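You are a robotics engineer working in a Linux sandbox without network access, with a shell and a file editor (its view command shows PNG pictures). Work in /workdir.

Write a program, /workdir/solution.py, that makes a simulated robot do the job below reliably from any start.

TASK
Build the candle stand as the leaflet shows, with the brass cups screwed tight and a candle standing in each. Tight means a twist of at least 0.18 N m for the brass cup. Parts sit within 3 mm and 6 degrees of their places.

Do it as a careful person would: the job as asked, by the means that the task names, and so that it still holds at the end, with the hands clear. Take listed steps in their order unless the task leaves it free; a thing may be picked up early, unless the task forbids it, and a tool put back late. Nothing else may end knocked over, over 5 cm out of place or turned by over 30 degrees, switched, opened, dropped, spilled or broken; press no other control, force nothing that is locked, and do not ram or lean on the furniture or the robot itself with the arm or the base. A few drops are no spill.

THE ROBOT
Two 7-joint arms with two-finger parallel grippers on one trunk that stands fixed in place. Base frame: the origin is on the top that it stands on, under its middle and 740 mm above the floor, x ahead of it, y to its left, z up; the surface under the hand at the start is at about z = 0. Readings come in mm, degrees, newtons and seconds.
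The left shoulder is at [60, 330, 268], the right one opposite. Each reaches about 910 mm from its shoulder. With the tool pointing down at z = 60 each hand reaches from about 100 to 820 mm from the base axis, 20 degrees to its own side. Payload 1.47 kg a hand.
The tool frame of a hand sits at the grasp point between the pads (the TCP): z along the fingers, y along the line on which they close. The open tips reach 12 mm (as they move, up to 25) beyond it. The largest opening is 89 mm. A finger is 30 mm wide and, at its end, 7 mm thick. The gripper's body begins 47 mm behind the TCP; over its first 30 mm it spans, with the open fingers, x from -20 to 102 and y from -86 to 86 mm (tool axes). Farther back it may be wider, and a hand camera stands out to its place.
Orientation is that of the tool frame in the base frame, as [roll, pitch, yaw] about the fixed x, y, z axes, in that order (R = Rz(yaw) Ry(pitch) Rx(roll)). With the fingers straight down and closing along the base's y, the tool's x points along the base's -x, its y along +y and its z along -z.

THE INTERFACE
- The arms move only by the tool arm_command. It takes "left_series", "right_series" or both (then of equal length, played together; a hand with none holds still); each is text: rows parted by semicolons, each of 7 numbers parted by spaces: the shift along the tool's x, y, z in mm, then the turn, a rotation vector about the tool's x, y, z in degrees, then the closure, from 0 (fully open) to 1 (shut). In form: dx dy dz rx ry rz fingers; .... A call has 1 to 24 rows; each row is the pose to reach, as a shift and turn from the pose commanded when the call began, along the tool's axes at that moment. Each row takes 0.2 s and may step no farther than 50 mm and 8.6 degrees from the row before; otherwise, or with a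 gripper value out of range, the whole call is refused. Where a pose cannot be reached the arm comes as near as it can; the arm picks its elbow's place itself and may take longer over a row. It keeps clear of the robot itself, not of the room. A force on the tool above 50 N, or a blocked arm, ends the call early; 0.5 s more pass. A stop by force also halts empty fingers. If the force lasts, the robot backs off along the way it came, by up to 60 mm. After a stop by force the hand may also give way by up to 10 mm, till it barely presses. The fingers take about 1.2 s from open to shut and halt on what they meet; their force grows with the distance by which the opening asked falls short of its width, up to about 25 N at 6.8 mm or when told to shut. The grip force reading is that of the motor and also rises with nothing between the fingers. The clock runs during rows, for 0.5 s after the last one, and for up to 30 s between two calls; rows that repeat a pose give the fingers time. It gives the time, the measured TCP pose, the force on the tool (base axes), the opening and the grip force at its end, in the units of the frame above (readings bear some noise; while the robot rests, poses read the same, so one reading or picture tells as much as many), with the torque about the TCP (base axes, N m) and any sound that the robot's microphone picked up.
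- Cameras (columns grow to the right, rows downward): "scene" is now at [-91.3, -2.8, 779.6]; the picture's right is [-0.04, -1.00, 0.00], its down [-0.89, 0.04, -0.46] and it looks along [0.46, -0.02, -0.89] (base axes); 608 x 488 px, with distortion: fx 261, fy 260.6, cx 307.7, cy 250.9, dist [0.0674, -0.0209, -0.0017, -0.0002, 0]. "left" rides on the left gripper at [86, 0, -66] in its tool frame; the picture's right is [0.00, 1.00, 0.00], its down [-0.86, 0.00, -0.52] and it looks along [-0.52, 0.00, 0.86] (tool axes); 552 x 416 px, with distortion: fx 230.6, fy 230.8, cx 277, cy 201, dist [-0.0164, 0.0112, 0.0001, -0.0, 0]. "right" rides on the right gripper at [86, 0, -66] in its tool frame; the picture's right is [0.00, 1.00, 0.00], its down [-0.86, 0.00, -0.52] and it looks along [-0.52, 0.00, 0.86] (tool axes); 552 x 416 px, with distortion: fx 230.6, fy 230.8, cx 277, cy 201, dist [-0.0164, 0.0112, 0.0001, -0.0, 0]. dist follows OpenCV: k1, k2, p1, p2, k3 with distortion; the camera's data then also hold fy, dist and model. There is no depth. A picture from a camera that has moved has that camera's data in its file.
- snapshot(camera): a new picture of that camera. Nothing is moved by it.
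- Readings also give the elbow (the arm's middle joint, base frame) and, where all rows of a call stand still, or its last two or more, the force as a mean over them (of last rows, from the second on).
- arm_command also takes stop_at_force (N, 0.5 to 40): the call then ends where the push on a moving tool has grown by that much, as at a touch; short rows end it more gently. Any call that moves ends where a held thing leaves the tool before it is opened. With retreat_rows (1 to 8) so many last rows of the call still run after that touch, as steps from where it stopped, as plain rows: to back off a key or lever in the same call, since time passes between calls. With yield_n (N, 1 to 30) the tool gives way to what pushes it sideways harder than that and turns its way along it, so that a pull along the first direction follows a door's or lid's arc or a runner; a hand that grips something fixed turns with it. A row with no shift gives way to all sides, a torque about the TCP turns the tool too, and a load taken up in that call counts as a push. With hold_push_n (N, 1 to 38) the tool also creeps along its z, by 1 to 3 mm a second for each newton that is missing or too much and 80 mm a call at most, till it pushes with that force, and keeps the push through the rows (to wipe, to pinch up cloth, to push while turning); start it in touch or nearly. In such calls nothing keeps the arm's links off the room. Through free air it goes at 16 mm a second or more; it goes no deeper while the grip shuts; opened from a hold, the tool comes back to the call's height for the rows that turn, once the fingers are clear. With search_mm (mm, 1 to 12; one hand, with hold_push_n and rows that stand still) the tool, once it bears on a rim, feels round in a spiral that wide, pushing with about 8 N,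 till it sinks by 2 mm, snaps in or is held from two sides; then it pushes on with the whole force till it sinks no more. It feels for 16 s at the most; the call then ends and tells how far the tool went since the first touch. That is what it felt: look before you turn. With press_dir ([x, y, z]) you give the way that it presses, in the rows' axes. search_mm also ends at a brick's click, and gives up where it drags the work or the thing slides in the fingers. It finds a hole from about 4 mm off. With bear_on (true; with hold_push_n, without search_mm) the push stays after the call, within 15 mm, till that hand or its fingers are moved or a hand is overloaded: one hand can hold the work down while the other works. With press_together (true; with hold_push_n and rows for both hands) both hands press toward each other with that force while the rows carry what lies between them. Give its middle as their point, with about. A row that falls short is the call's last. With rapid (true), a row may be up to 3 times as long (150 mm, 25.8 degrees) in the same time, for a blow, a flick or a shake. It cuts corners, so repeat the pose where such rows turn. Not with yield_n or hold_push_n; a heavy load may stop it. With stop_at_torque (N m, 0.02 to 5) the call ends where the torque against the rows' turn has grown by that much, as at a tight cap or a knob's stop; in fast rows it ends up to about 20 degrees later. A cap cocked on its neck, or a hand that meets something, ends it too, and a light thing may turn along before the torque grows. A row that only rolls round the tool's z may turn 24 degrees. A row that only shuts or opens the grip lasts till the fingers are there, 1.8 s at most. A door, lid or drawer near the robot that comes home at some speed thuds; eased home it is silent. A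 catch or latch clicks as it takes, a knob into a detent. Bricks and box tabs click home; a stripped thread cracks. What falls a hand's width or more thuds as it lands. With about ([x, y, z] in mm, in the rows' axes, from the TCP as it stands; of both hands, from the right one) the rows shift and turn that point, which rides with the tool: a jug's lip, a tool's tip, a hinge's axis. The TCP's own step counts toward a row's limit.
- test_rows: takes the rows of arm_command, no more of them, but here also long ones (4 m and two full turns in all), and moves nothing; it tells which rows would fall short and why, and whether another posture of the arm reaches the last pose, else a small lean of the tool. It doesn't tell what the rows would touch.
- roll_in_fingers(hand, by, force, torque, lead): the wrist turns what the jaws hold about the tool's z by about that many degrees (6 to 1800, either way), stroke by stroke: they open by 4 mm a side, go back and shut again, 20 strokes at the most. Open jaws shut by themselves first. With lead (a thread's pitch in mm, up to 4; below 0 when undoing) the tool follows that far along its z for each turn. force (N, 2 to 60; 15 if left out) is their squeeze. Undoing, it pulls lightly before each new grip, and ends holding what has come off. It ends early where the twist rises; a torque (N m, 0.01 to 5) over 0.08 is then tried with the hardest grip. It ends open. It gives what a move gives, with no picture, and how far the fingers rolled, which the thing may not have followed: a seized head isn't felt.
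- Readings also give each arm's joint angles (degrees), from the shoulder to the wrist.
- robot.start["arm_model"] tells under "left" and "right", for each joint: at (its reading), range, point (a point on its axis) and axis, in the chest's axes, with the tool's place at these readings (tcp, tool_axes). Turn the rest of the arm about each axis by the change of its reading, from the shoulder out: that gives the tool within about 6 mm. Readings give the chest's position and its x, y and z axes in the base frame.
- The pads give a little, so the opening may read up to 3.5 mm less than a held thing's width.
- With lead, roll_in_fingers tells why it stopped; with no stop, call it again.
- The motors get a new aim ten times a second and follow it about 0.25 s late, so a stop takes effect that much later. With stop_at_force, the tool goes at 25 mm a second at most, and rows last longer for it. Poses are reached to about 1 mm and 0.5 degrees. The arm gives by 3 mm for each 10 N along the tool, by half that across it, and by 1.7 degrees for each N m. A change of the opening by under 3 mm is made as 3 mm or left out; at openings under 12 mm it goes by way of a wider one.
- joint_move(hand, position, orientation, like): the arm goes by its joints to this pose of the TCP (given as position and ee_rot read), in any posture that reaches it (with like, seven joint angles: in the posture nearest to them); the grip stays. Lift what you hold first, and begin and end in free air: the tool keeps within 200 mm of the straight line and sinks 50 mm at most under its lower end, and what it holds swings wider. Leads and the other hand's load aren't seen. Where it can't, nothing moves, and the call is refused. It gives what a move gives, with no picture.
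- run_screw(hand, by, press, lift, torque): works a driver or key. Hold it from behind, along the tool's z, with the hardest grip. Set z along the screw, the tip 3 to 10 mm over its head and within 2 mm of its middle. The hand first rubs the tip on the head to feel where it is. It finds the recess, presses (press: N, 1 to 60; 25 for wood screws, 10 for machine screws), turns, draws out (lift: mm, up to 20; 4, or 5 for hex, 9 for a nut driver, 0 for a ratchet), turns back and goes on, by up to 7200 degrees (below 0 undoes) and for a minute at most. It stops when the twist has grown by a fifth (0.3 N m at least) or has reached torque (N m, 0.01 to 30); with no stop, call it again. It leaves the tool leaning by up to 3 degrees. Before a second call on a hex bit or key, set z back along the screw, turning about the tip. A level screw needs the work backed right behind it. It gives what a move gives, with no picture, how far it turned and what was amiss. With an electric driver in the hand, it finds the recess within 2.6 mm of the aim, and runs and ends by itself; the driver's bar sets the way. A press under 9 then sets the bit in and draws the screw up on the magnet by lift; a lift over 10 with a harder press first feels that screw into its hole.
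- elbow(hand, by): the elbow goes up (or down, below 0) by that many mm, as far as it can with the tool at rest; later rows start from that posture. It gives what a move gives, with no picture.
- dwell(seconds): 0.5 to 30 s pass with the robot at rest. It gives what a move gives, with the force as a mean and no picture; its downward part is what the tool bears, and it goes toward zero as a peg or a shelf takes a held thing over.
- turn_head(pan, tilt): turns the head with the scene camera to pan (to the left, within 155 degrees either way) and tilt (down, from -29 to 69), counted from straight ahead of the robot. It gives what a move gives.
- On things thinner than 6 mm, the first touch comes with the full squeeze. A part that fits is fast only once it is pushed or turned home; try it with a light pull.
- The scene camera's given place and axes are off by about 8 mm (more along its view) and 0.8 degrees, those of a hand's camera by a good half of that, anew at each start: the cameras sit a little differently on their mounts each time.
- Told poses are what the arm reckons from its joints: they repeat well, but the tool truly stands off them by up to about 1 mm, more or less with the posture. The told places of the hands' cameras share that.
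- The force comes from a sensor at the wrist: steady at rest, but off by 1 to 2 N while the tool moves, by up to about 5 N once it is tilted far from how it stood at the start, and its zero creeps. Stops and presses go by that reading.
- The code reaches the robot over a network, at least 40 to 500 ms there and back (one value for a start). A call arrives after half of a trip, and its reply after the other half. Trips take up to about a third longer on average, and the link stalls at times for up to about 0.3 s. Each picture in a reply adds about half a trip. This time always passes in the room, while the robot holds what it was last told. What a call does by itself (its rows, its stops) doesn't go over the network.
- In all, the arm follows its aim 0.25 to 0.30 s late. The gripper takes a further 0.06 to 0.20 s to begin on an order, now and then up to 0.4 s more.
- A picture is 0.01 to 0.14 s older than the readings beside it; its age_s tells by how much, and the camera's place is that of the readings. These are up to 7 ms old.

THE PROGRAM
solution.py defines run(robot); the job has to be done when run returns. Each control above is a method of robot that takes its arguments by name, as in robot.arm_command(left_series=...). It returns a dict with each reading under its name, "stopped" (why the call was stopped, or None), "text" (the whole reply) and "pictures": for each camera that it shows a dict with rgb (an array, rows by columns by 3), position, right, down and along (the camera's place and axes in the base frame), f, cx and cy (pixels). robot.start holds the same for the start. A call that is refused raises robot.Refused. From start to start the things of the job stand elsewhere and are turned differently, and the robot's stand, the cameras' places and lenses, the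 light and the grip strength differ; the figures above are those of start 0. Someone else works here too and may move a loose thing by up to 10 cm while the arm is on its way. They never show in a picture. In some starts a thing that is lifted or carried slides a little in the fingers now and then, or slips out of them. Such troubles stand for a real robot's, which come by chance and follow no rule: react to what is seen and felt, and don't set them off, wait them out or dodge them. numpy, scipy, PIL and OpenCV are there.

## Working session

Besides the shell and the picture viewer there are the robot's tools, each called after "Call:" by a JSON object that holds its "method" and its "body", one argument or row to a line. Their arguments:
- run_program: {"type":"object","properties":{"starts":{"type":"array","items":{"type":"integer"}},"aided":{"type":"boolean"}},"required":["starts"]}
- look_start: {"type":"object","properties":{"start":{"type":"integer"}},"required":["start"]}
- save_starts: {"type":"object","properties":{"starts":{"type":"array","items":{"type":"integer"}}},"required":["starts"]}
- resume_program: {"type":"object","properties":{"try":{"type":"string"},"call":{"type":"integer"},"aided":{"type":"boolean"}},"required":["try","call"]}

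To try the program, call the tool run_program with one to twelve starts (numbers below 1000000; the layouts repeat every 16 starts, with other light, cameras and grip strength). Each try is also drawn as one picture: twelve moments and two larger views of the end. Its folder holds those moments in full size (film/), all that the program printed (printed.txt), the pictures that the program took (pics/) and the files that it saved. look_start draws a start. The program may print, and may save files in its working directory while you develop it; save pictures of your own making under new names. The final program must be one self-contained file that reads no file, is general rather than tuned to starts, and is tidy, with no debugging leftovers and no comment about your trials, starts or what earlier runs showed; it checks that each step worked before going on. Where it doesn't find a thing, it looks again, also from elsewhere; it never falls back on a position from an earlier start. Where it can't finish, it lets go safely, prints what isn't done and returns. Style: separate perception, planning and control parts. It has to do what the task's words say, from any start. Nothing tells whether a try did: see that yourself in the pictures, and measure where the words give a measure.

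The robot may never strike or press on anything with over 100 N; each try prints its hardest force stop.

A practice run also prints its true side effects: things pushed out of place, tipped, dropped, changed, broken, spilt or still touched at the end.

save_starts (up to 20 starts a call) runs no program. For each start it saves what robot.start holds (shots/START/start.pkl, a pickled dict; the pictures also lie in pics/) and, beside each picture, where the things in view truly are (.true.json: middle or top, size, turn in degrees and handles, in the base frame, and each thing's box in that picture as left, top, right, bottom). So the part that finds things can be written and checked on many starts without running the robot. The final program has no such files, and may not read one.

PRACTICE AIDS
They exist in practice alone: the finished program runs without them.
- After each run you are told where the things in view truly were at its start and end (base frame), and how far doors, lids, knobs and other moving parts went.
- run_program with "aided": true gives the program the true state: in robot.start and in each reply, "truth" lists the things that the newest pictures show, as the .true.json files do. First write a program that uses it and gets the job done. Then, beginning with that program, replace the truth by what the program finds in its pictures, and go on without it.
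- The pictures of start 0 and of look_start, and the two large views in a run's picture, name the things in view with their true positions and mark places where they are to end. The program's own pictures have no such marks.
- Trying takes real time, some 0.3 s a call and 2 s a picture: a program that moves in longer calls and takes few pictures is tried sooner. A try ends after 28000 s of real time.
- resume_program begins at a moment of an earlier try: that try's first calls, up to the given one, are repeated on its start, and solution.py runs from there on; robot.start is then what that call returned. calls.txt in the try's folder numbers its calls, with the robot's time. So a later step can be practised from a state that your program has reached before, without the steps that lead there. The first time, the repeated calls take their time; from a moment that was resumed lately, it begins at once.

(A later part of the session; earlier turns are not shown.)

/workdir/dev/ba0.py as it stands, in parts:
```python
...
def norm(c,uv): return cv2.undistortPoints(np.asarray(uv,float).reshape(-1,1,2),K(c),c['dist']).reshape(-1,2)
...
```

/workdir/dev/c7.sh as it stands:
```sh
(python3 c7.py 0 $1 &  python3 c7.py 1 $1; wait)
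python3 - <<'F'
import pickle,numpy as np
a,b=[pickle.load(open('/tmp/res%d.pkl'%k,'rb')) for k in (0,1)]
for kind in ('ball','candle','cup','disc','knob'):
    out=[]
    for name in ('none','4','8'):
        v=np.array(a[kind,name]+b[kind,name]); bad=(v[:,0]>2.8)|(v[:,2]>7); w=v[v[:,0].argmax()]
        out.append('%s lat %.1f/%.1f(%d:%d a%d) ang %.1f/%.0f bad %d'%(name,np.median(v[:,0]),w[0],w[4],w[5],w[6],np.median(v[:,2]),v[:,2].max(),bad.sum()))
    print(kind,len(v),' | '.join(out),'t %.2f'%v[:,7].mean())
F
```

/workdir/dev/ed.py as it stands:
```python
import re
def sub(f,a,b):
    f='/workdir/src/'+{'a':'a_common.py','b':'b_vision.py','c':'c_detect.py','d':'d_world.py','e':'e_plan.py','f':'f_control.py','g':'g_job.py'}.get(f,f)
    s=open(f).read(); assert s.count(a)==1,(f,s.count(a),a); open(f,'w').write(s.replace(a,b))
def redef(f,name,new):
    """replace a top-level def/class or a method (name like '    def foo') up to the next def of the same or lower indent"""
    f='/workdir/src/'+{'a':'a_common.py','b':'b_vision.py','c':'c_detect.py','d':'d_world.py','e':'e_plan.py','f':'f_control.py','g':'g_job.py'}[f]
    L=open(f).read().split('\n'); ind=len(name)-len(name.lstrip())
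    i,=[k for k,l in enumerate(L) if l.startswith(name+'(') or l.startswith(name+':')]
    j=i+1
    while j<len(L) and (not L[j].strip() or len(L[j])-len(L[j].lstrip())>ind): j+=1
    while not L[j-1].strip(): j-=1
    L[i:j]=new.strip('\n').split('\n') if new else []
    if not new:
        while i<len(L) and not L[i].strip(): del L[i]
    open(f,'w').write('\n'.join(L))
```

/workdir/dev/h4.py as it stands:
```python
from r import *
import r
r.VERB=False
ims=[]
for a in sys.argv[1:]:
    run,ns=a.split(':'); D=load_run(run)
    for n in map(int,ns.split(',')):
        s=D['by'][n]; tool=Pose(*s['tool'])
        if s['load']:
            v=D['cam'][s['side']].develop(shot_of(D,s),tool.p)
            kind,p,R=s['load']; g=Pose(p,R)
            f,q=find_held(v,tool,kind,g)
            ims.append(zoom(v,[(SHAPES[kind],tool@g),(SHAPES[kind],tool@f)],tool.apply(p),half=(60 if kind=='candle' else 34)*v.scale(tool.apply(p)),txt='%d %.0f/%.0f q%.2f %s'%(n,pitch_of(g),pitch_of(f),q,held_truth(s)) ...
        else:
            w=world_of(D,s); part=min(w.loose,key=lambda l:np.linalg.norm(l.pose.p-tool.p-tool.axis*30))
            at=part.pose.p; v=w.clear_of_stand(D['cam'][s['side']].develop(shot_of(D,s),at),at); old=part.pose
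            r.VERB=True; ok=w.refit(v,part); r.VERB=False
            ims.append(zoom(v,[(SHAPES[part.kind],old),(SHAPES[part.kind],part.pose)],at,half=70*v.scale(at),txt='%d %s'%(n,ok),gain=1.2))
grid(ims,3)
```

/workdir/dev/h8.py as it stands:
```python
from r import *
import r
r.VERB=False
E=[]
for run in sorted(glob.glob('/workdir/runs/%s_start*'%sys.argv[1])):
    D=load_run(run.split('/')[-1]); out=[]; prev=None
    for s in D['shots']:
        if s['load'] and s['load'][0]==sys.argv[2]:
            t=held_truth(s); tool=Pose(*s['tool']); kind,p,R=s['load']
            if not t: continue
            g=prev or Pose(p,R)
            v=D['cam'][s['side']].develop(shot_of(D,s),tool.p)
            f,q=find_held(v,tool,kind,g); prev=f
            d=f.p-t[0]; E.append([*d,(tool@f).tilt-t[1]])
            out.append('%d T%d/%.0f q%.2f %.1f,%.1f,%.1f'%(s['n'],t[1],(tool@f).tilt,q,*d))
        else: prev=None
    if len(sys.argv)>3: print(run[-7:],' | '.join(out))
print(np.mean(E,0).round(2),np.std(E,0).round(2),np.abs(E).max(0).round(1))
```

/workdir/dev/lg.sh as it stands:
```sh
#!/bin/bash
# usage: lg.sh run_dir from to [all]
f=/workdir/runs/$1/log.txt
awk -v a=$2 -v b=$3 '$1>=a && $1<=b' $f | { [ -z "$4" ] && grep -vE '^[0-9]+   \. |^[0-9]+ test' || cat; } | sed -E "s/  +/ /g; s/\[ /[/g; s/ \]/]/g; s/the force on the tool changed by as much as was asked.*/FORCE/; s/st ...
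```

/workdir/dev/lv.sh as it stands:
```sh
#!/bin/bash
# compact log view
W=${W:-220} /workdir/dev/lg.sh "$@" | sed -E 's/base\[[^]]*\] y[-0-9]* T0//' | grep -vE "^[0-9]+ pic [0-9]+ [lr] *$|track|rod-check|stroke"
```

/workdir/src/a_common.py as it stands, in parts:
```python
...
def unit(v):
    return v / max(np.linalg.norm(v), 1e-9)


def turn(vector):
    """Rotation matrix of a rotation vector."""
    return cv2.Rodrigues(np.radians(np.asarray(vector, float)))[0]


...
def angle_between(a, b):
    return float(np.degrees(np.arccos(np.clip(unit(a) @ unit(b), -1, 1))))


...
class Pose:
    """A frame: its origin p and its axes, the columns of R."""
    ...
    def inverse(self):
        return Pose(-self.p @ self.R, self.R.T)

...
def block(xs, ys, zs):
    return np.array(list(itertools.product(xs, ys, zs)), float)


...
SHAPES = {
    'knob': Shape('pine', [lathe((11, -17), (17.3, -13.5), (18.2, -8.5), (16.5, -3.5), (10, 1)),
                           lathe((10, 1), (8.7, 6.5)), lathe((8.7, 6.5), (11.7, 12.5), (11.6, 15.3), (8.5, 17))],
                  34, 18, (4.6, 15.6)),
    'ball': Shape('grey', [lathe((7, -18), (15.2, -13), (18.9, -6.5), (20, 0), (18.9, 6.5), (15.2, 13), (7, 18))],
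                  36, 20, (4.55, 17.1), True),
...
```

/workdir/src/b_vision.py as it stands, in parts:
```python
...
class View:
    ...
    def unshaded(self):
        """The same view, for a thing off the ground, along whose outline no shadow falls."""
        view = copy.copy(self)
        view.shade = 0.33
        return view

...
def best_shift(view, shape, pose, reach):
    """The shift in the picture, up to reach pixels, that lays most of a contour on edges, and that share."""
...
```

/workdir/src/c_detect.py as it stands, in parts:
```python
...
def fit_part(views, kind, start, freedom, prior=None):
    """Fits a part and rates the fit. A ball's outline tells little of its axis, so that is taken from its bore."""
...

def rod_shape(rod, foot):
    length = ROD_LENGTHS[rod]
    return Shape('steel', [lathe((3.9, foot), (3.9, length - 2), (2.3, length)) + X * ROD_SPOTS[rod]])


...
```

```bash
cd /workdir/dev; python3 - <<'E'
from ed import *
redef('c','def find_held','''
def find_held(view, tool, kind, expected):
    """How a part lies in the fingers, given how it should lie (both in tool axes); and how well that fits.

    One picture tells little of the distance, so the part is taken to be at the expected height unless the picture
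    is explained clearly better by its having slid between the pads.
    """
    view, shape, start = view.unshaded(), SHAPES[kind], tool @ expected
    (x, y, _), still = tool.R.T, np.zeros(3)
    level = unit(np.cross(y, Z))

    def fitted(guess, aside, rise, lean):
        freedom = np.array([[*level * aside, *still], [*np.cross(level, y) * rise, *still], [*y * 0.3, *still],
                            [*still, *y * lean], [*still, *x * (2 if kind == 'ball' else 0.5)]]).T
        return fit_part([view], kind, guess, freedom, start)

    def merit(found):
        pose, quality = found
        return quality - 0.012 * np.linalg.norm(pose.p - start.p) - 0.003 * angle_between(pose.axis, start.axis)

    best = fitted(start, 2, 0.15, 3)
    if merit(best) < 0.88:
        slides = [slide for slide in block(range(-12, 13, 3), (0,), range(-12, 13, 3)) if np.linalg.norm(slide) < 13]
        guesses = [Pose(start.p + tool.R @ slide, turn(y * lean) @ start.R)
                   for slide in slides for lean in ((0,) if kind == 'ball' else (0, -10, 10, -22, 22, -40, 40))]
        guesses.sort(key=lambda guess: -merit((guess, best_shift(view, shape, guess, 3.0)[1])))
        slid = max((fitted(guess, 3, 3, 10) for guess in guesses[:6]), key=merit)
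        best = slid if merit(slid) > merit(best) + 0.03 else best
    return tool.inverse() @ best[0], best[1]
''')
E
python3 h4.py 013_start29:49 013_start28:23,38,88,94,124 013_start18:55 013_start21:38,51
```

```text
(no output)
```

View /workdir/dev/v.png

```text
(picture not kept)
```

```bash
cd /workdir; W=200 dev/lv.sh 013_start28 735 935 | head -90; W=200 dev/lv.sh 013_start20 525 560
```

```text
735 caught at 1.5
739 engage 1.3
741 pic 96 r  knob[304, 141, 54] y-69 T0 ball[305, 141, 89] y-35 T0 candle[304, 136, 224] y-65 T2 cup[305, 141, 125] y33 T0
741 held candle [2.1 -0.2 35.9] [-0.8 -0.3 0.] pitch 2.1/2.6 q 0.73 at [305.8 138.6 221.8] w 21.6 21.6
746 caught at 1.4
749 caught at 1.4
752 engage 1.3
755 pic 97 r  knob[304, 141, 54] y-69 T0 ball[305, 141, 89] y-35 T0 candle[305, 137, 223] y-65 T3 cup[305, 141, 125] y33 T0
755 held candle [1.9 0.3 35.9] [-0.2 0.4 0.] pitch 2.6/2.3 q 0.77 at [306.5 139. 220.5] w 21.6 21.6
759 caught at 1.2
762 caught at 1.3
766 engage 1.3
767 pic 98 r  knob[304, 141, 54] y-69 T0 ball[305, 141, 89] y-35 T0 candle[305, 138, 204] y-65 T2 cup[305, 141, 125] y33 T0
767 held candle [3. -0.2 35.9] [1.1 -0.5 -0.] pitch 2.3/3.3 q 0.72 at [307.2 140.8 202.5] w 21.6 21.6
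793 SETBACK the candle on the outer rod did not go on
793 FETCH candle [411.5 -28.3 64.] tilt 0 right cost 0.4 lean 0 pitch 0 [0. 0. 35.9] True
797 pic 99 r  candle[405, -32, 64] y-104 T0
797 refit candle [406. -31.9 64.] [-5.5 -3.6 0.] tilt 0/0 e 0.90 q 0.95
797 SETBACK the candle is not where it was
797 pic 100 r  candle[405, -32, 64] y-104 T0
797 best q 0.50 None
809 pic 102 l  ball[305, 141, 89] y-35 T0 cup[305, 141, 125] y33 T0
851 find_stand [0.78, 0.77] [269.9 47.1 36.3] 0.4
851 best q 0.50 None
851 WORLD stand [269.9 47.1 37.] tilt 0.0 missing [] candle[512 -257 68] T0 q0.81 candle[404 -32 68] T0 q0.64
851 FETCH candle [512.3 -256.9 67.7] tilt 0 right cost 0.6 lean 0 pitch 0 [0. 0. 35.9] True
862 pic 113 r  candle[512, -257, 68] y-90 T0
862 refit candle [512.2 -256.8 67.6] [-0.1 0.1 -0.] tilt 0/0 e 0.83 q 0.91
865 pic 114 r  candle[512, -257, 68] y-90 T0
865 refit candle [513.9 -256.8 67.5] [1.7 0.1 -0.1] tilt 0/0 e 0.71 q 0.85
877 pic 115 r  knob[304, 141, 54] y-69 T0 ball[305, 141, 89] y-35 T0 candle[304, 139, 333] y-36 T0 cup[305, 141, 125] y33 T0
877 held candle [3.7 0.1 36.3] [3.4 0.1 0.] pitch 0.1/0.5 q 0.82 at [305.6 144.2 332.1] w 21.2 21.2
880 pic 116 r  knob[304, 141, 54] y-69 T0 ball[305, 141, 89] y-35 T0 candle[303, 134, 224] y-36 T1 cup[305, 141, 125] y33 T0
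880 held candle [6.4 -0.3 36.3] [2.7 -0.3 -0.] pitch 0.5/7.9 q 0.77 at [306.1 141.4 222.8] w 21.2 21.2
885 caught at 2.1
888 engage 10.4
888 pic 117 r  knob[304, 141, 54] y-69 T0 ball[305, 141, 89] y-35 T0 candle[303, 133, 187] y-35 T9 cup[305, 141, 125] y33 T0
888 held candle [6.6 -0.1 36.3] [0.2 0.2 0.] pitch 7.9/7.5 q 0.73 at [305.5 140.4 187.6] w 21.2 21.2
888 off [0.5 -0.6]
890 lower: rest 11.4 of 23.0 True
893 lower: rest 10.9 of 23.0 True
896 lower: rest 10.6 of 23.0 True
900 lower: rest 10.3 of 23.0 True
902 SETBACK the candle on the outer rod does not go in
905 pic 118 r  knob[304, 141, 54] y-69 T0 ball[304, 141, 89] y-35 T0 candle[302, 132, 332] y-35 T8 cup[304, 141, 125] y33 T0
905 held candle [7.2 0.1 36.4] [0.6 0.2 0.1] pitch 7.5/7.1 q 0.80 at [305.3 139.8 332.6] w 21.2 21.2
908 pic 119 r  knob[304, 141, 54] y-69 T0 ball[304, 141, 89] y-35 T0 candle[301, 132, 222] y-35 T8 cup[304, 141, 125] y33 T0
908 held candle [6.6 0.3 36.3] [-0.6 0.2 -0.1] pitch 7.1/6.6 q 0.77 at [304.6 138.3 222.8] w 21.2 21.2
913 caught at 2.6
916 engage 10.6
916 pic 120 r  knob[304, 141, 54] y-69 T0 ball[304, 141, 89] y-35 T0 candle[302, 134, 187] y-35 T9 cup[304, 141, 125] y33 T0
916 held candle [6. 0.1 36.2] [-0.6 -0.2 -0.1] pitch 6.6/5.9 q 0.73 at [305. 139.6 187.5] w 21.2 21.2
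916 off [-0.1 -0.2]
918 lower: rest 11.1 of 23.0 True
921 lower: rest 10.5 of 23.0 True
925 lower: rest 10.1 of 23.0 True
928 lower: rest 9.5 of 23.0 True
931 pic 121 r  knob[304, 141, 54] y-69 T0 ball[304, 141, 89] y-35 T0 candle[304, 141, 178] y-34 T0 cup[304, 141, 125] y33 T0
931 best q 0.61 2.279346425995698
931 SEATED candle on the outer rod 2.3
931 FETCH candle [404.3 -32. 67.8] tilt 0 right cost 0.3 lean 0 pitch 0 [0. 0. 35.9] True
529 pic 78 r  cup[549, -246, 27] y-98 T0
529 refit cup [550.1 -245.2 28.1] [-0.4 0. 0.] tilt 0/0 e 0.99 q 0.99
531 pic 79 r  cup[549, -246, 27] y-98 T0
531 refit cup [549.4 -245.5 28.1] [-0.7 -0.3 0.1] tilt 0/0 e 0.93 q 0.94
543 pic 80 r  disc[303, -124, 81] y46 T0 ball[303, -125, 109] y-151 T0 disc[303, -124, 137] y153 T0 knob[303, -124, 54] y-28 T0 cup[304, -124, 219] y143 T0
543 held cup [-0.5 0.1 23.3] [-0.6 0.1 -0.1] pitch 0.2/1.4 q 0.81 at [303.4 -124.2 218.9] w 28.5 28.5
545 pic 81 r  disc[303, -124, 81] y46 T0 ball[303, -125, 109] y-151 T0 disc[303, -124, 137] y153 T0 knob[303, -124, 54] y-28 T0 cup[304, -123, 198] y143 T1
545 held cup [0.2 0.1 23.2] [0.6 -0. -0.1] pitch 1.4/1.0 q 0.90 at [304.3 -123.2 199.] w 28.5 28.5
549 caught at -0.9
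552 engage 3.7
552 pic 82 r  disc[303, -124, 81] y46 T0 ball[303, -125, 109] y-151 T0 disc[303, -124, 137] y153 T0 knob[303, -124, 54] y-28 T0 cup[303, -124, 170] y144 T2
552 held cup [-0.3 0.1 23.] [-0.4 -0. -0.1] pitch 1.0/4.1 q 0.97 at [303.2 -123.4 170.5] w 28.5 28.5
552 SETBACK the cup has turned in the fingers
553 pic 83 r  disc[303, -124, 81] y46 T0 ball[303, -125, 109] y-151 T0 disc[303, -124, 137] y153 T0 knob[303, -124, 54] y-28 T0 cup[304, -124, 201] y144 T2
553 held cup [0.2 0.2 22.9] [0.4 0.1 -0.1] pitch 4.1/3.9 q 0.89 at [304.1 -123.4 201.9] w 28.5 28.5
```

```bash
cd /workdir/dev; (python3 h8.py 013 candle v | cut -c1-700 > /tmp/a.txt; python3 h8.py 013 ball >> /tmp/a.txt ) & (for k in cup disc knob; do python3 h8.py 013 $k; done > /tmp/b.txt); wait; cat /tmp/a.txt /tmp/b.txt
```

```text
start17 85 T0/0 q0.88 0.8,-0.1,0.6 | 86 T0/2 q0.94 -0.9,-0.0,2.1 | 87 T1/1 q0.86 -4.0,-0.2,3.6 | 91 T0/0 q0.88 0.4,0.0,0.9 | 92 T0/1 q0.89 2.5,-0.5,-1.5 | 93 T1/4 q0.85 4.9,-0.2,-4.6 | 97 T1/1 q0.66 0.8,-0.4,-0.1 | 98 T0/0 q0.92 0.4,0.6,0.0 | 99 T0/2 q0.87 -0.5,0.0,0.2
start18 
start20 92 T0/1 q0.83 0.2,-0.3,1.2 | 93 T1/0 q0.85 0.3,-0.2,1.2 | 94 T0/1 q0.85 -0.6,-0.3,0.7 | 98 T1/1 q0.95 -0.2,0.0,0.9 | 99 T0/0 q0.95 1.4,0.5,-0.4 | 100 T0/1 q0.88 -0.8,-0.7,0.1 | 104 T0/0 q0.87 1.3,-0.9,-0.1 | 105 T0/0 q0.94 1.8,0.1,-0.1 | 106 T0/1 q0.89 0.2,0.0,0.1
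start21 
start22 85 T0/0 q0.89 0.9,0.3,1.0 | 86 T0/0 q0.96 1.0,-0.2,1.0 | 87 T0/1 q0.77 1.8,0.2,0.3 | 91 T0/0 q0.89 0.4,0.5,0.8 | 92 T0/0 q0.93 1.2,0.3,-0.0 | 93 T0/4 q0.87 4.2,-0.4,-2.2 | 97 T0/0 q0.92 0.6,-0.5,0.8 | 98 T0/0 q0.92 1.6,-0.1,0.9 | 99 T0/2 q0.89 1.8,-0.2,-0.5
start23 
start24 83 T1/1 q0.89 1.0,-1.2,0.4 | 84 T1/0 q0.90 1.8,-0.4,0.3 | 85 T1/0 q0.69 2.0,-0.7,0.4 | 89 T0/2 q0.89 1.0,-0.3,0.5 | 90 T1/0 q0.90 1.4,-0.0,0.3 | 91 T0/4 q0.81 3.7,-1.1,-2.1 | 95 T1/1 q0.92 0.8,-0.6,1.3 | 96 T1/0 q0.87 1.2,-0.2,0.2 | 97 T1/1 q0.81 -0.4,-0.7,0.3
start26 86 T0/0 q0.95 -0.6,0.0,1.3 | 87 T0/1 q0.94 -0.1,0.0,0.8 | 88 T1/1 q0.89 -1.4,-0.4,0.4 | 92 T0/1 q0.93 -0.2,-0.3,-0.1 | 93 T1/0 q0.88 0.4,-1.0,-0.2 | 94 T1/2 q0.89 -3.4,-1.2,1.1 | 98 T0/1 q0.89 0.1,-1.0,0.1 | 99 T1/0 q0.91 -0.0,-0.8,0.8 | 100 T1/1 q0.86 -1.3,-0.8,0.1
start27 86 T1/1 q0.82 -1.2,0.5,1.1 | 87 T0/0 q0.86 -0.1,0.2,0.7 | 88 T0/1 q0.86 -0.4,1.1,0.1 | 92 T0/1 q0.93 -0.8,0.8,0.3 | 93 T0/1 q0.96 1.3,0.4,-0.6 | 94 T1/0 q0.82 -0.3,0.3,-0.3 | 98 T1/2 q0.85 -3.9,0.1,3.0 | 99 T2/3 q0.95 -2.3,0.7,2.0 | 100 T0/1 q0.88 -3.5,0.6,2.6
start28 88 T0/0 q0.93 -1.6,0.4,2.8 | 89 T1/1 q0.91 -0.8,0.4,2.1 | 90 T1/2 q0.83 -1.9,0.8,2.4 | 94 T0/1 q0.64 0.7,0.9,1.1 | 95 T3/3 q0.75 1.5,0.9,1.1 | 96 T2/2 q0.73 1.1,1.0,2.0 | 97 T3/3 q0.76 0.6,0.7,2.3 | 98 T2/6 q0.79 5.1,1.2,-2.0 | 115 T0/3 q0.76 4.8,-0.0,-2.0 | 116 T1/4 q0.80 5.4,0.6,-1.7 | 117 T9/5 q0.77 4.8,-0.2,-2.5 | 118 T8/5 q0.88 5.3,0.4,-2.5 | 119 T8/5 q0.85 5.0,1.2,-2.8 | 120 T9/5 q0.81 4.2,0.8,-2.6 | 124 T0/1 q0.76 1.3,0.6,1.1 | 125 T3/2 q0.84 1.8,0.1,0.4 | 126 T5/1 q0.83 -0.8,0.7,-0.3
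start29 
start41 91 T0/1 q0.77 -0.5,0.9,0.4 | 92 T1/3 q0.90 -2.8,1.3,2.9 | 93 T1/2 q0.86 -5.0,0.4,3.9 | 97 T1/1 q0.85 0.3,0.6,0.2 | 98 T1/0 q0.90 0.5,0.4,-0.1 | 99 T1/0 q0.81 -0.1,0.2,0.1 | 103 T0/1 q0.82 0.1,0.6,0.1 | 104 T1/1 q0.87 1.1,0.8,0.3 | 105 T0/2 q0.85 -0.3,0.4,-0.2
[0.58 0.09 0.35 0.38] [2.13 0.6  1.46 1.5 ] [5.4 1.3 4.6 4.4]
[ 0.29  0.15  0.85 -6.04] [ 0.7   0.55  0.87 32.18] [  2.    1.4   3.4 179. ]
[ 0.29  0.16 -0.47  0.3 ] [1.13 0.58 0.91 0.46] [3.  1.4 2.6 1.6]
[ 1.11  0.14  0.34 -0.2 ] [0.9  0.52 0.86 0.98] [3.3 1.5 2.4 2.3]
[0.64 0.15 0.21 0.07] [0.79 0.53 0.62 1.39] [3.8 1.8 2.7 7.9]
```

```bash
cd /workdir/dev; python3 h4.py 013_start27:98 013_start28:115,94 013_start41:92 013_start17:92,93
```

```text
(no output)
```

View /workdir/dev/v.png

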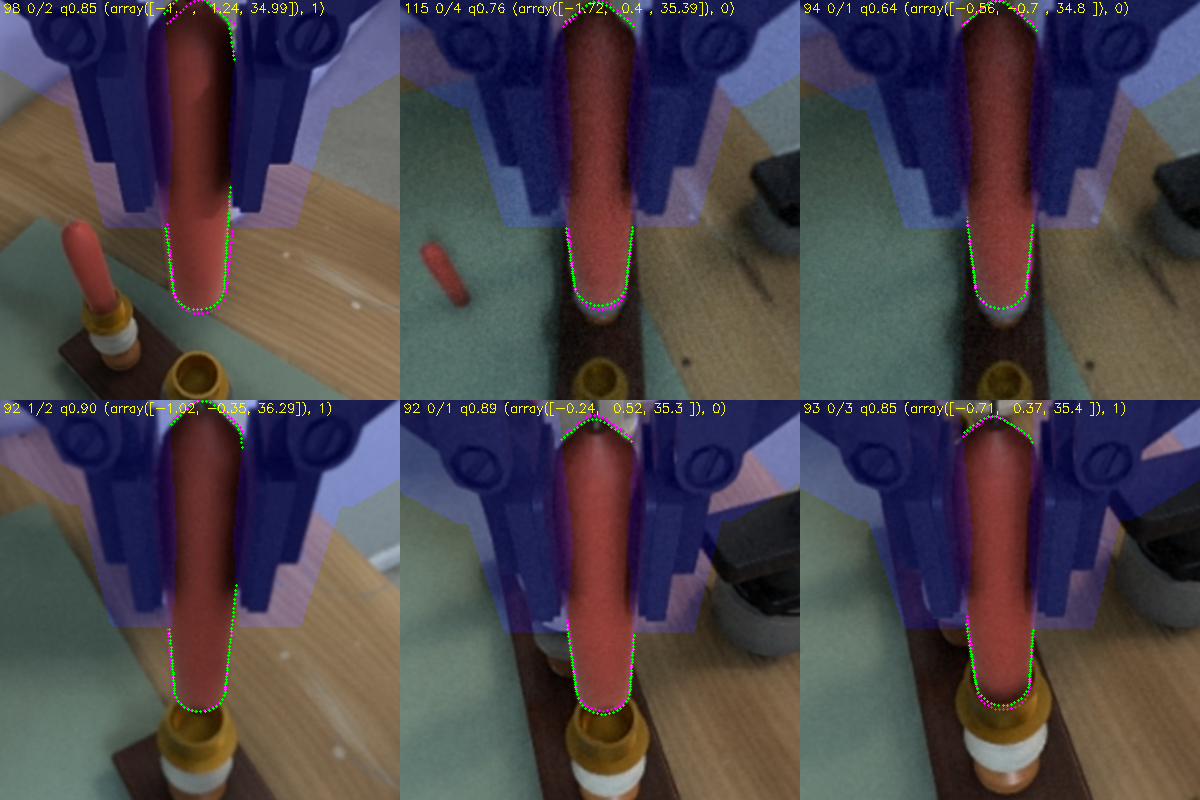

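```bash
cd /workdir/dev; python3 - <<'E'
import re
s=open('/workdir/src/c_detect.py').read()
f=s[s.index('def find_held'):s.index('def rod_shape')]
open('fh2.py','w').write(f.replace('fitted(guess, 3, 3, 10)','fitted(guess, 0.6, 0.6, 1.5)').replace('fitted(start, 2, 0.15, 3)','fitted(start, 0.6, 0.1, 1)'))
E
sed -i 's/^r.VERB=False$/r.VERB=False\nif os.environ.get("X"): exec(open(os.environ["X"]).read())/' h8.py
bash c7.sh fh2.py; export X=fh2.py; (python3 h8.py 013 candle v | cut -c1-700 > /tmp/a.txt; python3 h8.py 013 ball >> /tmp/a.txt ) & (for k in cup disc knob; do python3 h8.py 013 $k; done > /tmp/b.txt); wait; cat /tmp/a.txt /tmp/b.txt
```

```text
ball 37 none lat 0.7/1.8(26:55 a39) ang 0.0/0 bad 0 | 4 lat 0.9/11.8(18:55 a165) ang 1.9/31 bad 8 | 8 lat 2.4/20.9(41:61 a23) ang 7.3/75 bad 32 t 0.17
candle 30 none lat 1.0/2.2(41:91 a131) ang 0.0/0 bad 0 | 4 lat 1.1/6.7(27:86 a350) ang 1.6/7 bad 4 | 8 lat 2.7/14.6(24:83 a24) ang 3.2/10 bad 17 t 0.26
cup 31 none lat 1.0/2.4(0:71 a49) ang 0.0/0 bad 0 | 4 lat 1.0/4.6(24:71 a143) ang 0.8/3 bad 7 | 8 lat 5.9/9.3(41:85 a354) ang 2.5/8 bad 21 t 0.90
disc 22 none lat 0.8/1.9(26:61 a349) ang 0.0/0 bad 0 | 4 lat 1.2/3.9(28:64 a194) ang 1.1/12 bad 6 | 8 lat 3.1/7.0(41:67 a152) ang 2.7/13 bad 14 t 0.39
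knob 43 none lat 0.6/1.9(21:34 a68) ang 0.0/5 bad 0 | 4 lat 0.8/3.6(0:23 a325) ang 1.7/9 bad 4 | 8 lat 2.5/8.0(21:34 a315) ang 3.9/11 bad 19 t 0.94
start17 85 T0/0 q0.86 0.8,-0.1,0.6 | 86 T0/0 q0.87 2.1,-0.0,-0.9 | 87 T1/1 q0.90 0.1,-0.3,-0.1 | 91 T0/0 q0.88 0.5,0.0,0.9 | 92 T0/0 q0.74 0.5,-0.6,0.2 | 93 T1/1 q0.74 0.2,-0.3,0.0 | 97 T1/1 q0.78 0.9,-0.2,-0.1 | 98 T0/0 q0.91 0.4,0.6,-0.0 | 99 T0/1 q0.85 -0.2,0.1,0.2
start18 
start20 92 T0/0 q0.89 0.9,-0.2,0.7 | 93 T1/1 q0.88 0.9,-0.1,0.7 | 94 T0/2 q0.85 0.8,-0.2,-0.3 | 98 T1/1 q0.95 0.0,0.0,0.9 | 99 T0/0 q0.94 1.4,0.5,-0.4 | 100 T0/1 q0.84 0.3,-0.6,0.1 | 104 T0/0 q0.86 1.4,-0.9,-0.1 | 105 T0/0 q0.94 1.9,0.1,-0.0 | 106 T0/2 q0.91 1.1,0.1,-0.5
start21 
start22 85 T0/0 q0.90 1.0,0.3,1.0 | 86 T0/0 q0.95 1.1,-0.3,0.9 | 87 T0/1 q0.78 1.7,0.2,0.3 | 91 T0/0 q0.89 0.4,0.5,0.8 | 92 T0/0 q0.94 1.1,0.3,-0.0 | 93 T0/0 q0.80 1.4,-0.5,0.6 | 97 T0/0 q0.92 0.6,-0.5,0.8 | 98 T0/0 q0.92 1.6,-0.1,0.9 | 99 T0/1 q0.86 0.9,-0.2,0.3
start23 
start24 83 T1/1 q0.89 0.9,-1.2,0.4 | 84 T1/0 q0.91 1.9,-0.5,0.3 | 85 T1/0 q0.68 1.6,-0.6,0.4 | 89 T0/1 q0.92 0.1,-0.3,1.2 | 90 T1/0 q0.91 0.6,-0.0,0.9 | 91 T0/0 q0.82 0.8,-1.2,1.0 | 95 T1/1 q0.92 0.7,-0.7,1.3 | 96 T1/0 q0.87 1.1,-0.2,0.2 | 97 T1/2 q0.82 0.6,-0.7,-0.4
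start26 86 T0/0 q0.95 -0.5,0.1,1.2 | 87 T0/1 q0.93 -0.2,0.0,0.8 | 88 T1/0 q0.87 -1.1,-0.4,0.4 | 92 T0/1 q0.92 -0.2,-0.3,-0.1 | 93 T1/0 q0.88 0.3,-1.0,-0.2 | 94 T1/1 q0.84 0.7,-0.6,0.1 | 98 T0/1 q0.89 0.1,-1.0,0.1 | 99 T1/0 q0.92 0.0,-0.8,0.7 | 100 T1/1 q0.86 -0.6,-0.7,-0.3
start27 86 T1/1 q0.82 -0.8,0.5,1.0 | 87 T0/0 q0.86 -0.0,0.2,0.6 | 88 T0/0 q0.86 -1.2,1.1,0.8 | 92 T0/1 q0.93 -0.6,0.8,0.3 | 93 T0/1 q0.95 1.2,0.4,-0.6 | 94 T1/1 q0.84 0.6,0.4,-0.3 | 98 T1/1 q0.80 -0.4,0.2,0.4 | 99 T2/1 q0.94 1.0,0.7,-0.6 | 100 T0/2 q0.89 -0.1,0.7,0.1
start28 88 T0/2 q0.85 1.5,0.3,-0.0 | 89 T1/1 q0.82 2.5,0.5,-0.7 | 90 T1/1 q0.80 1.5,0.9,-0.4 | 94 T0/1 q0.64 0.7,0.9,1.1 | 95 T3/3 q0.75 1.3,0.9,1.1 | 96 T2/2 q0.74 1.1,1.0,2.0 | 97 T3/3 q0.75 0.7,0.7,2.3 | 98 T2/3 q0.68 0.5,1.4,1.3 | 115 T0/1 q0.66 1.5,-0.1,0.9 | 116 T1/1 q0.70 1.7,0.6,1.2 | 117 T9/8 q0.64 1.1,-0.2,0.4 | 118 T8/8 q0.80 1.6,0.3,0.4 | 119 T8/7 q0.72 1.2,1.1,0.1 | 120 T9/7 q0.69 0.9,0.8,-0.0 | 124 T0/3 q0.74 4.7,0.7,-2.0 | 125 T3/1 q0.73 5.4,0.2,-2.7 | 126 T5/0 q0.75 4.5,1.0,-2.4
start29 
start41 91 T0/1 q0.77 -0.4,0.9,0.3 | 92 T1/0 q0.77 1.2,1.6,-0.3 | 93 T1/1 q0.85 -0.8,0.6,0.7 | 97 T1/1 q0.86 0.4,0.7,0.2 | 98 T1/0 q0.89 0.6,0.4,-0.1 | 99 T1/1 q0.83 0.4,0.2,-0.1 | 103 T0/1 q0.81 0.2,0.6,0.0 | 104 T1/0 q0.89 0.9,0.8,0.3 | 105 T0/1 q0.85 0.0,0.4,-0.2
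[0.82 0.12 0.26 0.16] [1.09 0.61 0.79 0.99] [5.4 1.6 2.7 4.7]
[ 0.46  0.15  0.68 -6.17] [ 0.63  0.55  0.72 32.15] [  1.8   1.5   2.8 179. ]
[ 0.01  0.15 -0.25  0.24] [0.95 0.58 0.65 0.49] [2.1 1.4 1.8 1.3]
[ 0.91  0.15  0.49 -0.1 ] [1.03 0.52 1.09 1.17] [3.2 1.5 5.1 3.5]
[ 0.61  0.15  0.27 -0.64] [0.74 0.53 0.61 3.19] [ 3.5  1.8  3.3 22.8]
```

```bash
cd /workdir/dev; cp -r ../src ../src_013; python3 - <<'E'
from ed import *
# ---- in-hand fit: candle's distance is not told by the picture
redef('c','def find_held','''
def find_held(view, tool, kind, expected):
    """How a part lies in the fingers, given how it should lie (both in tool axes); and how well that fits.

    One picture tells little of the distance, and of a candle's nothing. So the part is taken to be at the expected
    height unless the picture is explained clearly better by its having slid between the pads.
    """
    view, shape, start = view.unshaded(), SHAPES[kind], tool @ expected
    (x, y, _), still = tool.R.T, np.zeros(3)

    def fitted(guess, doubtful_way, along, across, lean):
        way = unit(doubtful_way - y * (doubtful_way @ y))
        freedom = np.array([[*way * along, *still], [*np.cross(way, y) * across, *still], [*y * 0.3, *still],
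                            [*still, *y * lean], [*still, *x * (2 if kind == 'ball' else 0.5)]]).T
        return fit_part([view], kind, guess, freedom, start)

    def merit(found):
        pose, quality = found
        return quality - 0.012 * np.linalg.norm(pose.p - start.p) - 0.003 * angle_between(pose.axis, start.axis)

    best = fitted(start, Z, 0.15, 2, 3)
    if merit(best) < 0.88:
        slides = [slide for slide in block(range(-12, 13, 3), (0,), range(-12, 13, 3)) if np.linalg.norm(slide) < 13]
        guesses = [Pose(start.p + tool.R @ slide, turn(y * lean) @ start.R)
                   for slide in slides for lean in ((0,) if kind == 'ball' else (0, -10, 10, -22, 22, -40, 40))]
        guesses.sort(key=lambda guess: -merit((guess, best_shift(view, shape, guess, 3.0)[1])))
        sight, depth = start.p - view.camera.p, 0.3 if kind == 'candle' else 3
        slid = max((fitted(guess, sight, depth, 3, 10) for guess in guesses[:6]), key=merit)
        best = slid if merit(slid) > merit(best) + 0.03 else best
    return tool.inverse() @ best[0], best[1]
''')
E
unset X; python3 h8.py 013 candle v | cut -c1-700; bash c7.sh
```

```text
start17 85 T0/0 q0.88 0.8,-0.1,0.6 | 86 T0/0 q0.87 2.2,-0.0,-0.9 | 87 T1/1 q0.88 -0.9,-0.3,0.6 | 91 T0/0 q0.88 0.4,0.0,0.9 | 92 T0/0 q0.80 0.7,-0.5,0.1 | 93 T1/1 q0.73 0.1,-0.2,0.0 | 97 T1/1 q0.86 0.9,-0.1,-0.1 | 98 T0/0 q0.90 0.4,0.6,0.0 | 99 T0/2 q0.87 -0.5,0.1,0.2
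start18 
start20 92 T0/1 q0.90 0.8,-0.2,0.7 | 93 T1/1 q0.85 0.9,-0.1,0.7 | 94 T0/2 q0.83 -0.0,-0.2,0.3 | 98 T1/1 q0.95 -0.2,0.0,0.9 | 99 T0/0 q0.95 1.4,0.5,-0.4 | 100 T0/1 q0.88 -0.8,-0.7,0.1 | 104 T0/0 q0.87 1.3,-0.9,-0.1 | 105 T0/0 q0.94 1.8,0.1,-0.1 | 106 T0/1 q0.89 0.2,0.0,0.1
start21 
start22 85 T0/0 q0.89 0.9,0.3,1.0 | 86 T0/0 q0.96 1.0,-0.2,1.0 | 87 T0/1 q0.77 1.8,0.2,0.3 | 91 T0/0 q0.89 0.4,0.5,0.8 | 92 T0/0 q0.93 1.2,0.3,-0.0 | 93 T0/2 q0.79 0.9,-0.7,0.0 | 97 T0/0 q0.92 0.6,-0.5,0.8 | 98 T0/0 q0.92 1.6,-0.1,0.9 | 99 T0/1 q0.85 0.0,-0.3,0.7
start23 
start24 83 T1/1 q0.89 1.0,-1.2,0.4 | 84 T1/0 q0.90 1.8,-0.4,0.3 | 85 T1/3 q0.74 0.3,-0.6,-0.5 | 89 T0/2 q0.89 1.0,-0.3,0.5 | 90 T1/0 q0.90 1.4,-0.0,0.3 | 91 T0/2 q0.77 1.0,-1.2,0.1 | 95 T1/1 q0.92 0.8,-0.6,1.3 | 96 T1/0 q0.87 1.2,-0.2,0.2 | 97 T1/1 q0.81 -0.4,-0.7,0.3
start26 86 T0/0 q0.95 -0.6,0.0,1.3 | 87 T0/1 q0.94 -0.1,0.0,0.8 | 88 T1/1 q0.89 -1.4,-0.4,0.4 | 92 T0/1 q0.93 -0.2,-0.3,-0.1 | 93 T1/0 q0.88 0.4,-1.0,-0.2 | 94 T1/1 q0.84 0.7,-0.6,0.2 | 98 T0/1 q0.89 0.1,-1.0,0.1 | 99 T1/0 q0.91 -0.0,-0.8,0.8 | 100 T1/1 q0.86 -1.3,-0.8,0.1
start27 86 T1/1 q0.82 -1.2,0.5,1.1 | 87 T0/0 q0.86 -0.1,0.2,0.7 | 88 T0/0 q0.86 -1.2,1.1,0.7 | 92 T0/1 q0.93 -0.8,0.8,0.3 | 93 T0/1 q0.96 1.3,0.4,-0.6 | 94 T1/1 q0.84 0.9,0.4,-0.5 | 98 T1/1 q0.82 -0.4,0.1,0.2 | 99 T2/1 q0.95 1.3,0.7,-0.7 | 100 T0/2 q0.90 -0.1,0.7,-0.1
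start28 88 T0/3 q0.83 2.1,0.3,-0.4 | 89 T1/1 q0.81 2.9,0.5,-1.1 | 90 T1/2 q0.82 1.3,0.9,-0.8 | 94 T0/1 q0.64 0.7,0.9,1.1 | 95 T3/3 q0.75 1.5,0.9,1.1 | 96 T2/2 q0.73 1.1,1.0,2.0 | 97 T3/3 q0.76 0.6,0.7,2.3 | 98 T2/3 q0.67 0.7,1.3,1.3 | 115 T0/1 q0.67 1.7,-0.1,0.6 | 116 T1/2 q0.70 2.2,0.5,0.9 | 117 T9/8 q0.70 1.7,-0.1,-0.1 | 118 T8/7 q0.84 2.2,0.4,-0.1 | 119 T8/7 q0.77 1.9,1.1,-0.4 | 120 T9/7 q0.70 1.1,0.8,-0.2 | 124 T0/4 q0.76 5.2,0.6,-2.3 | 125 T3/1 q0.73 5.6,0.2,-3.0 | 126 T5/0 q0.74 4.2,1.0,-2.8
start29 
start41 91 T0/1 q0.77 -0.5,0.9,0.4 | 92 T1/0 q0.78 1.2,1.6,-0.3 | 93 T1/1 q0.86 -1.1,0.6,0.8 | 97 T1/1 q0.85 0.3,0.6,0.2 | 98 T1/0 q0.90 0.5,0.4,-0.1 | 99 T1/0 q0.81 -0.1,0.2,0.1 | 103 T0/1 q0.82 0.1,0.6,0.1 | 104 T1/0 q0.91 0.5,0.8,0.8 | 105 T0/1 q0.85 -1.0,0.3,0.3
[0.75 0.12 0.21 0.27] [1.26 0.61 0.83 1.09] [5.6 1.6 3.  4.5]
ball 37 none lat 0.8/2.5(26:55 a39) ang 0.0/1 bad 0 | 4 lat 0.4/3.7(41:46 a42) ang 0.7/7 bad 3 | 8 lat 0.4/12.6(18:55 a230) ang 0.7/33 bad 6 t 0.13
candle 30 none lat 1.1/2.3(41:91 a131) ang 0.0/0 bad 0 | 4 lat 0.8/5.6(28:94 a33) ang 1.5/5 bad 2 | 8 lat 1.4/7.7(17:97 a276) ang 3.4/11 bad 3 t 0.20
cup 31 none lat 1.0/2.5(0:71 a49) ang 0.0/0 bad 0 | 4 lat 0.3/1.9(22:73 a69) ang 0.2/3 bad 0 | 8 lat 0.3/2.8(17:73 a315) ang 0.2/3 bad 0 t 0.67
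disc 22 none lat 0.9/2.3(17:61 a213) ang 0.0/2 bad 0 | 4 lat 0.9/3.8(20:50 a135) ang 0.7/3 bad 4 | 8 lat 0.8/5.2(24:59 a152) ang 0.7/3 bad 2 t 0.30
knob 43 none lat 0.7/3.8(41:32 a297) ang 0.0/7 bad 1 | 4 lat 0.1/1.3(21:48 a212) ang 0.3/7 bad 0 | 8 lat 0.1/5.0(21:38 a300) ang 0.3/7 bad 2 t 0.73
```

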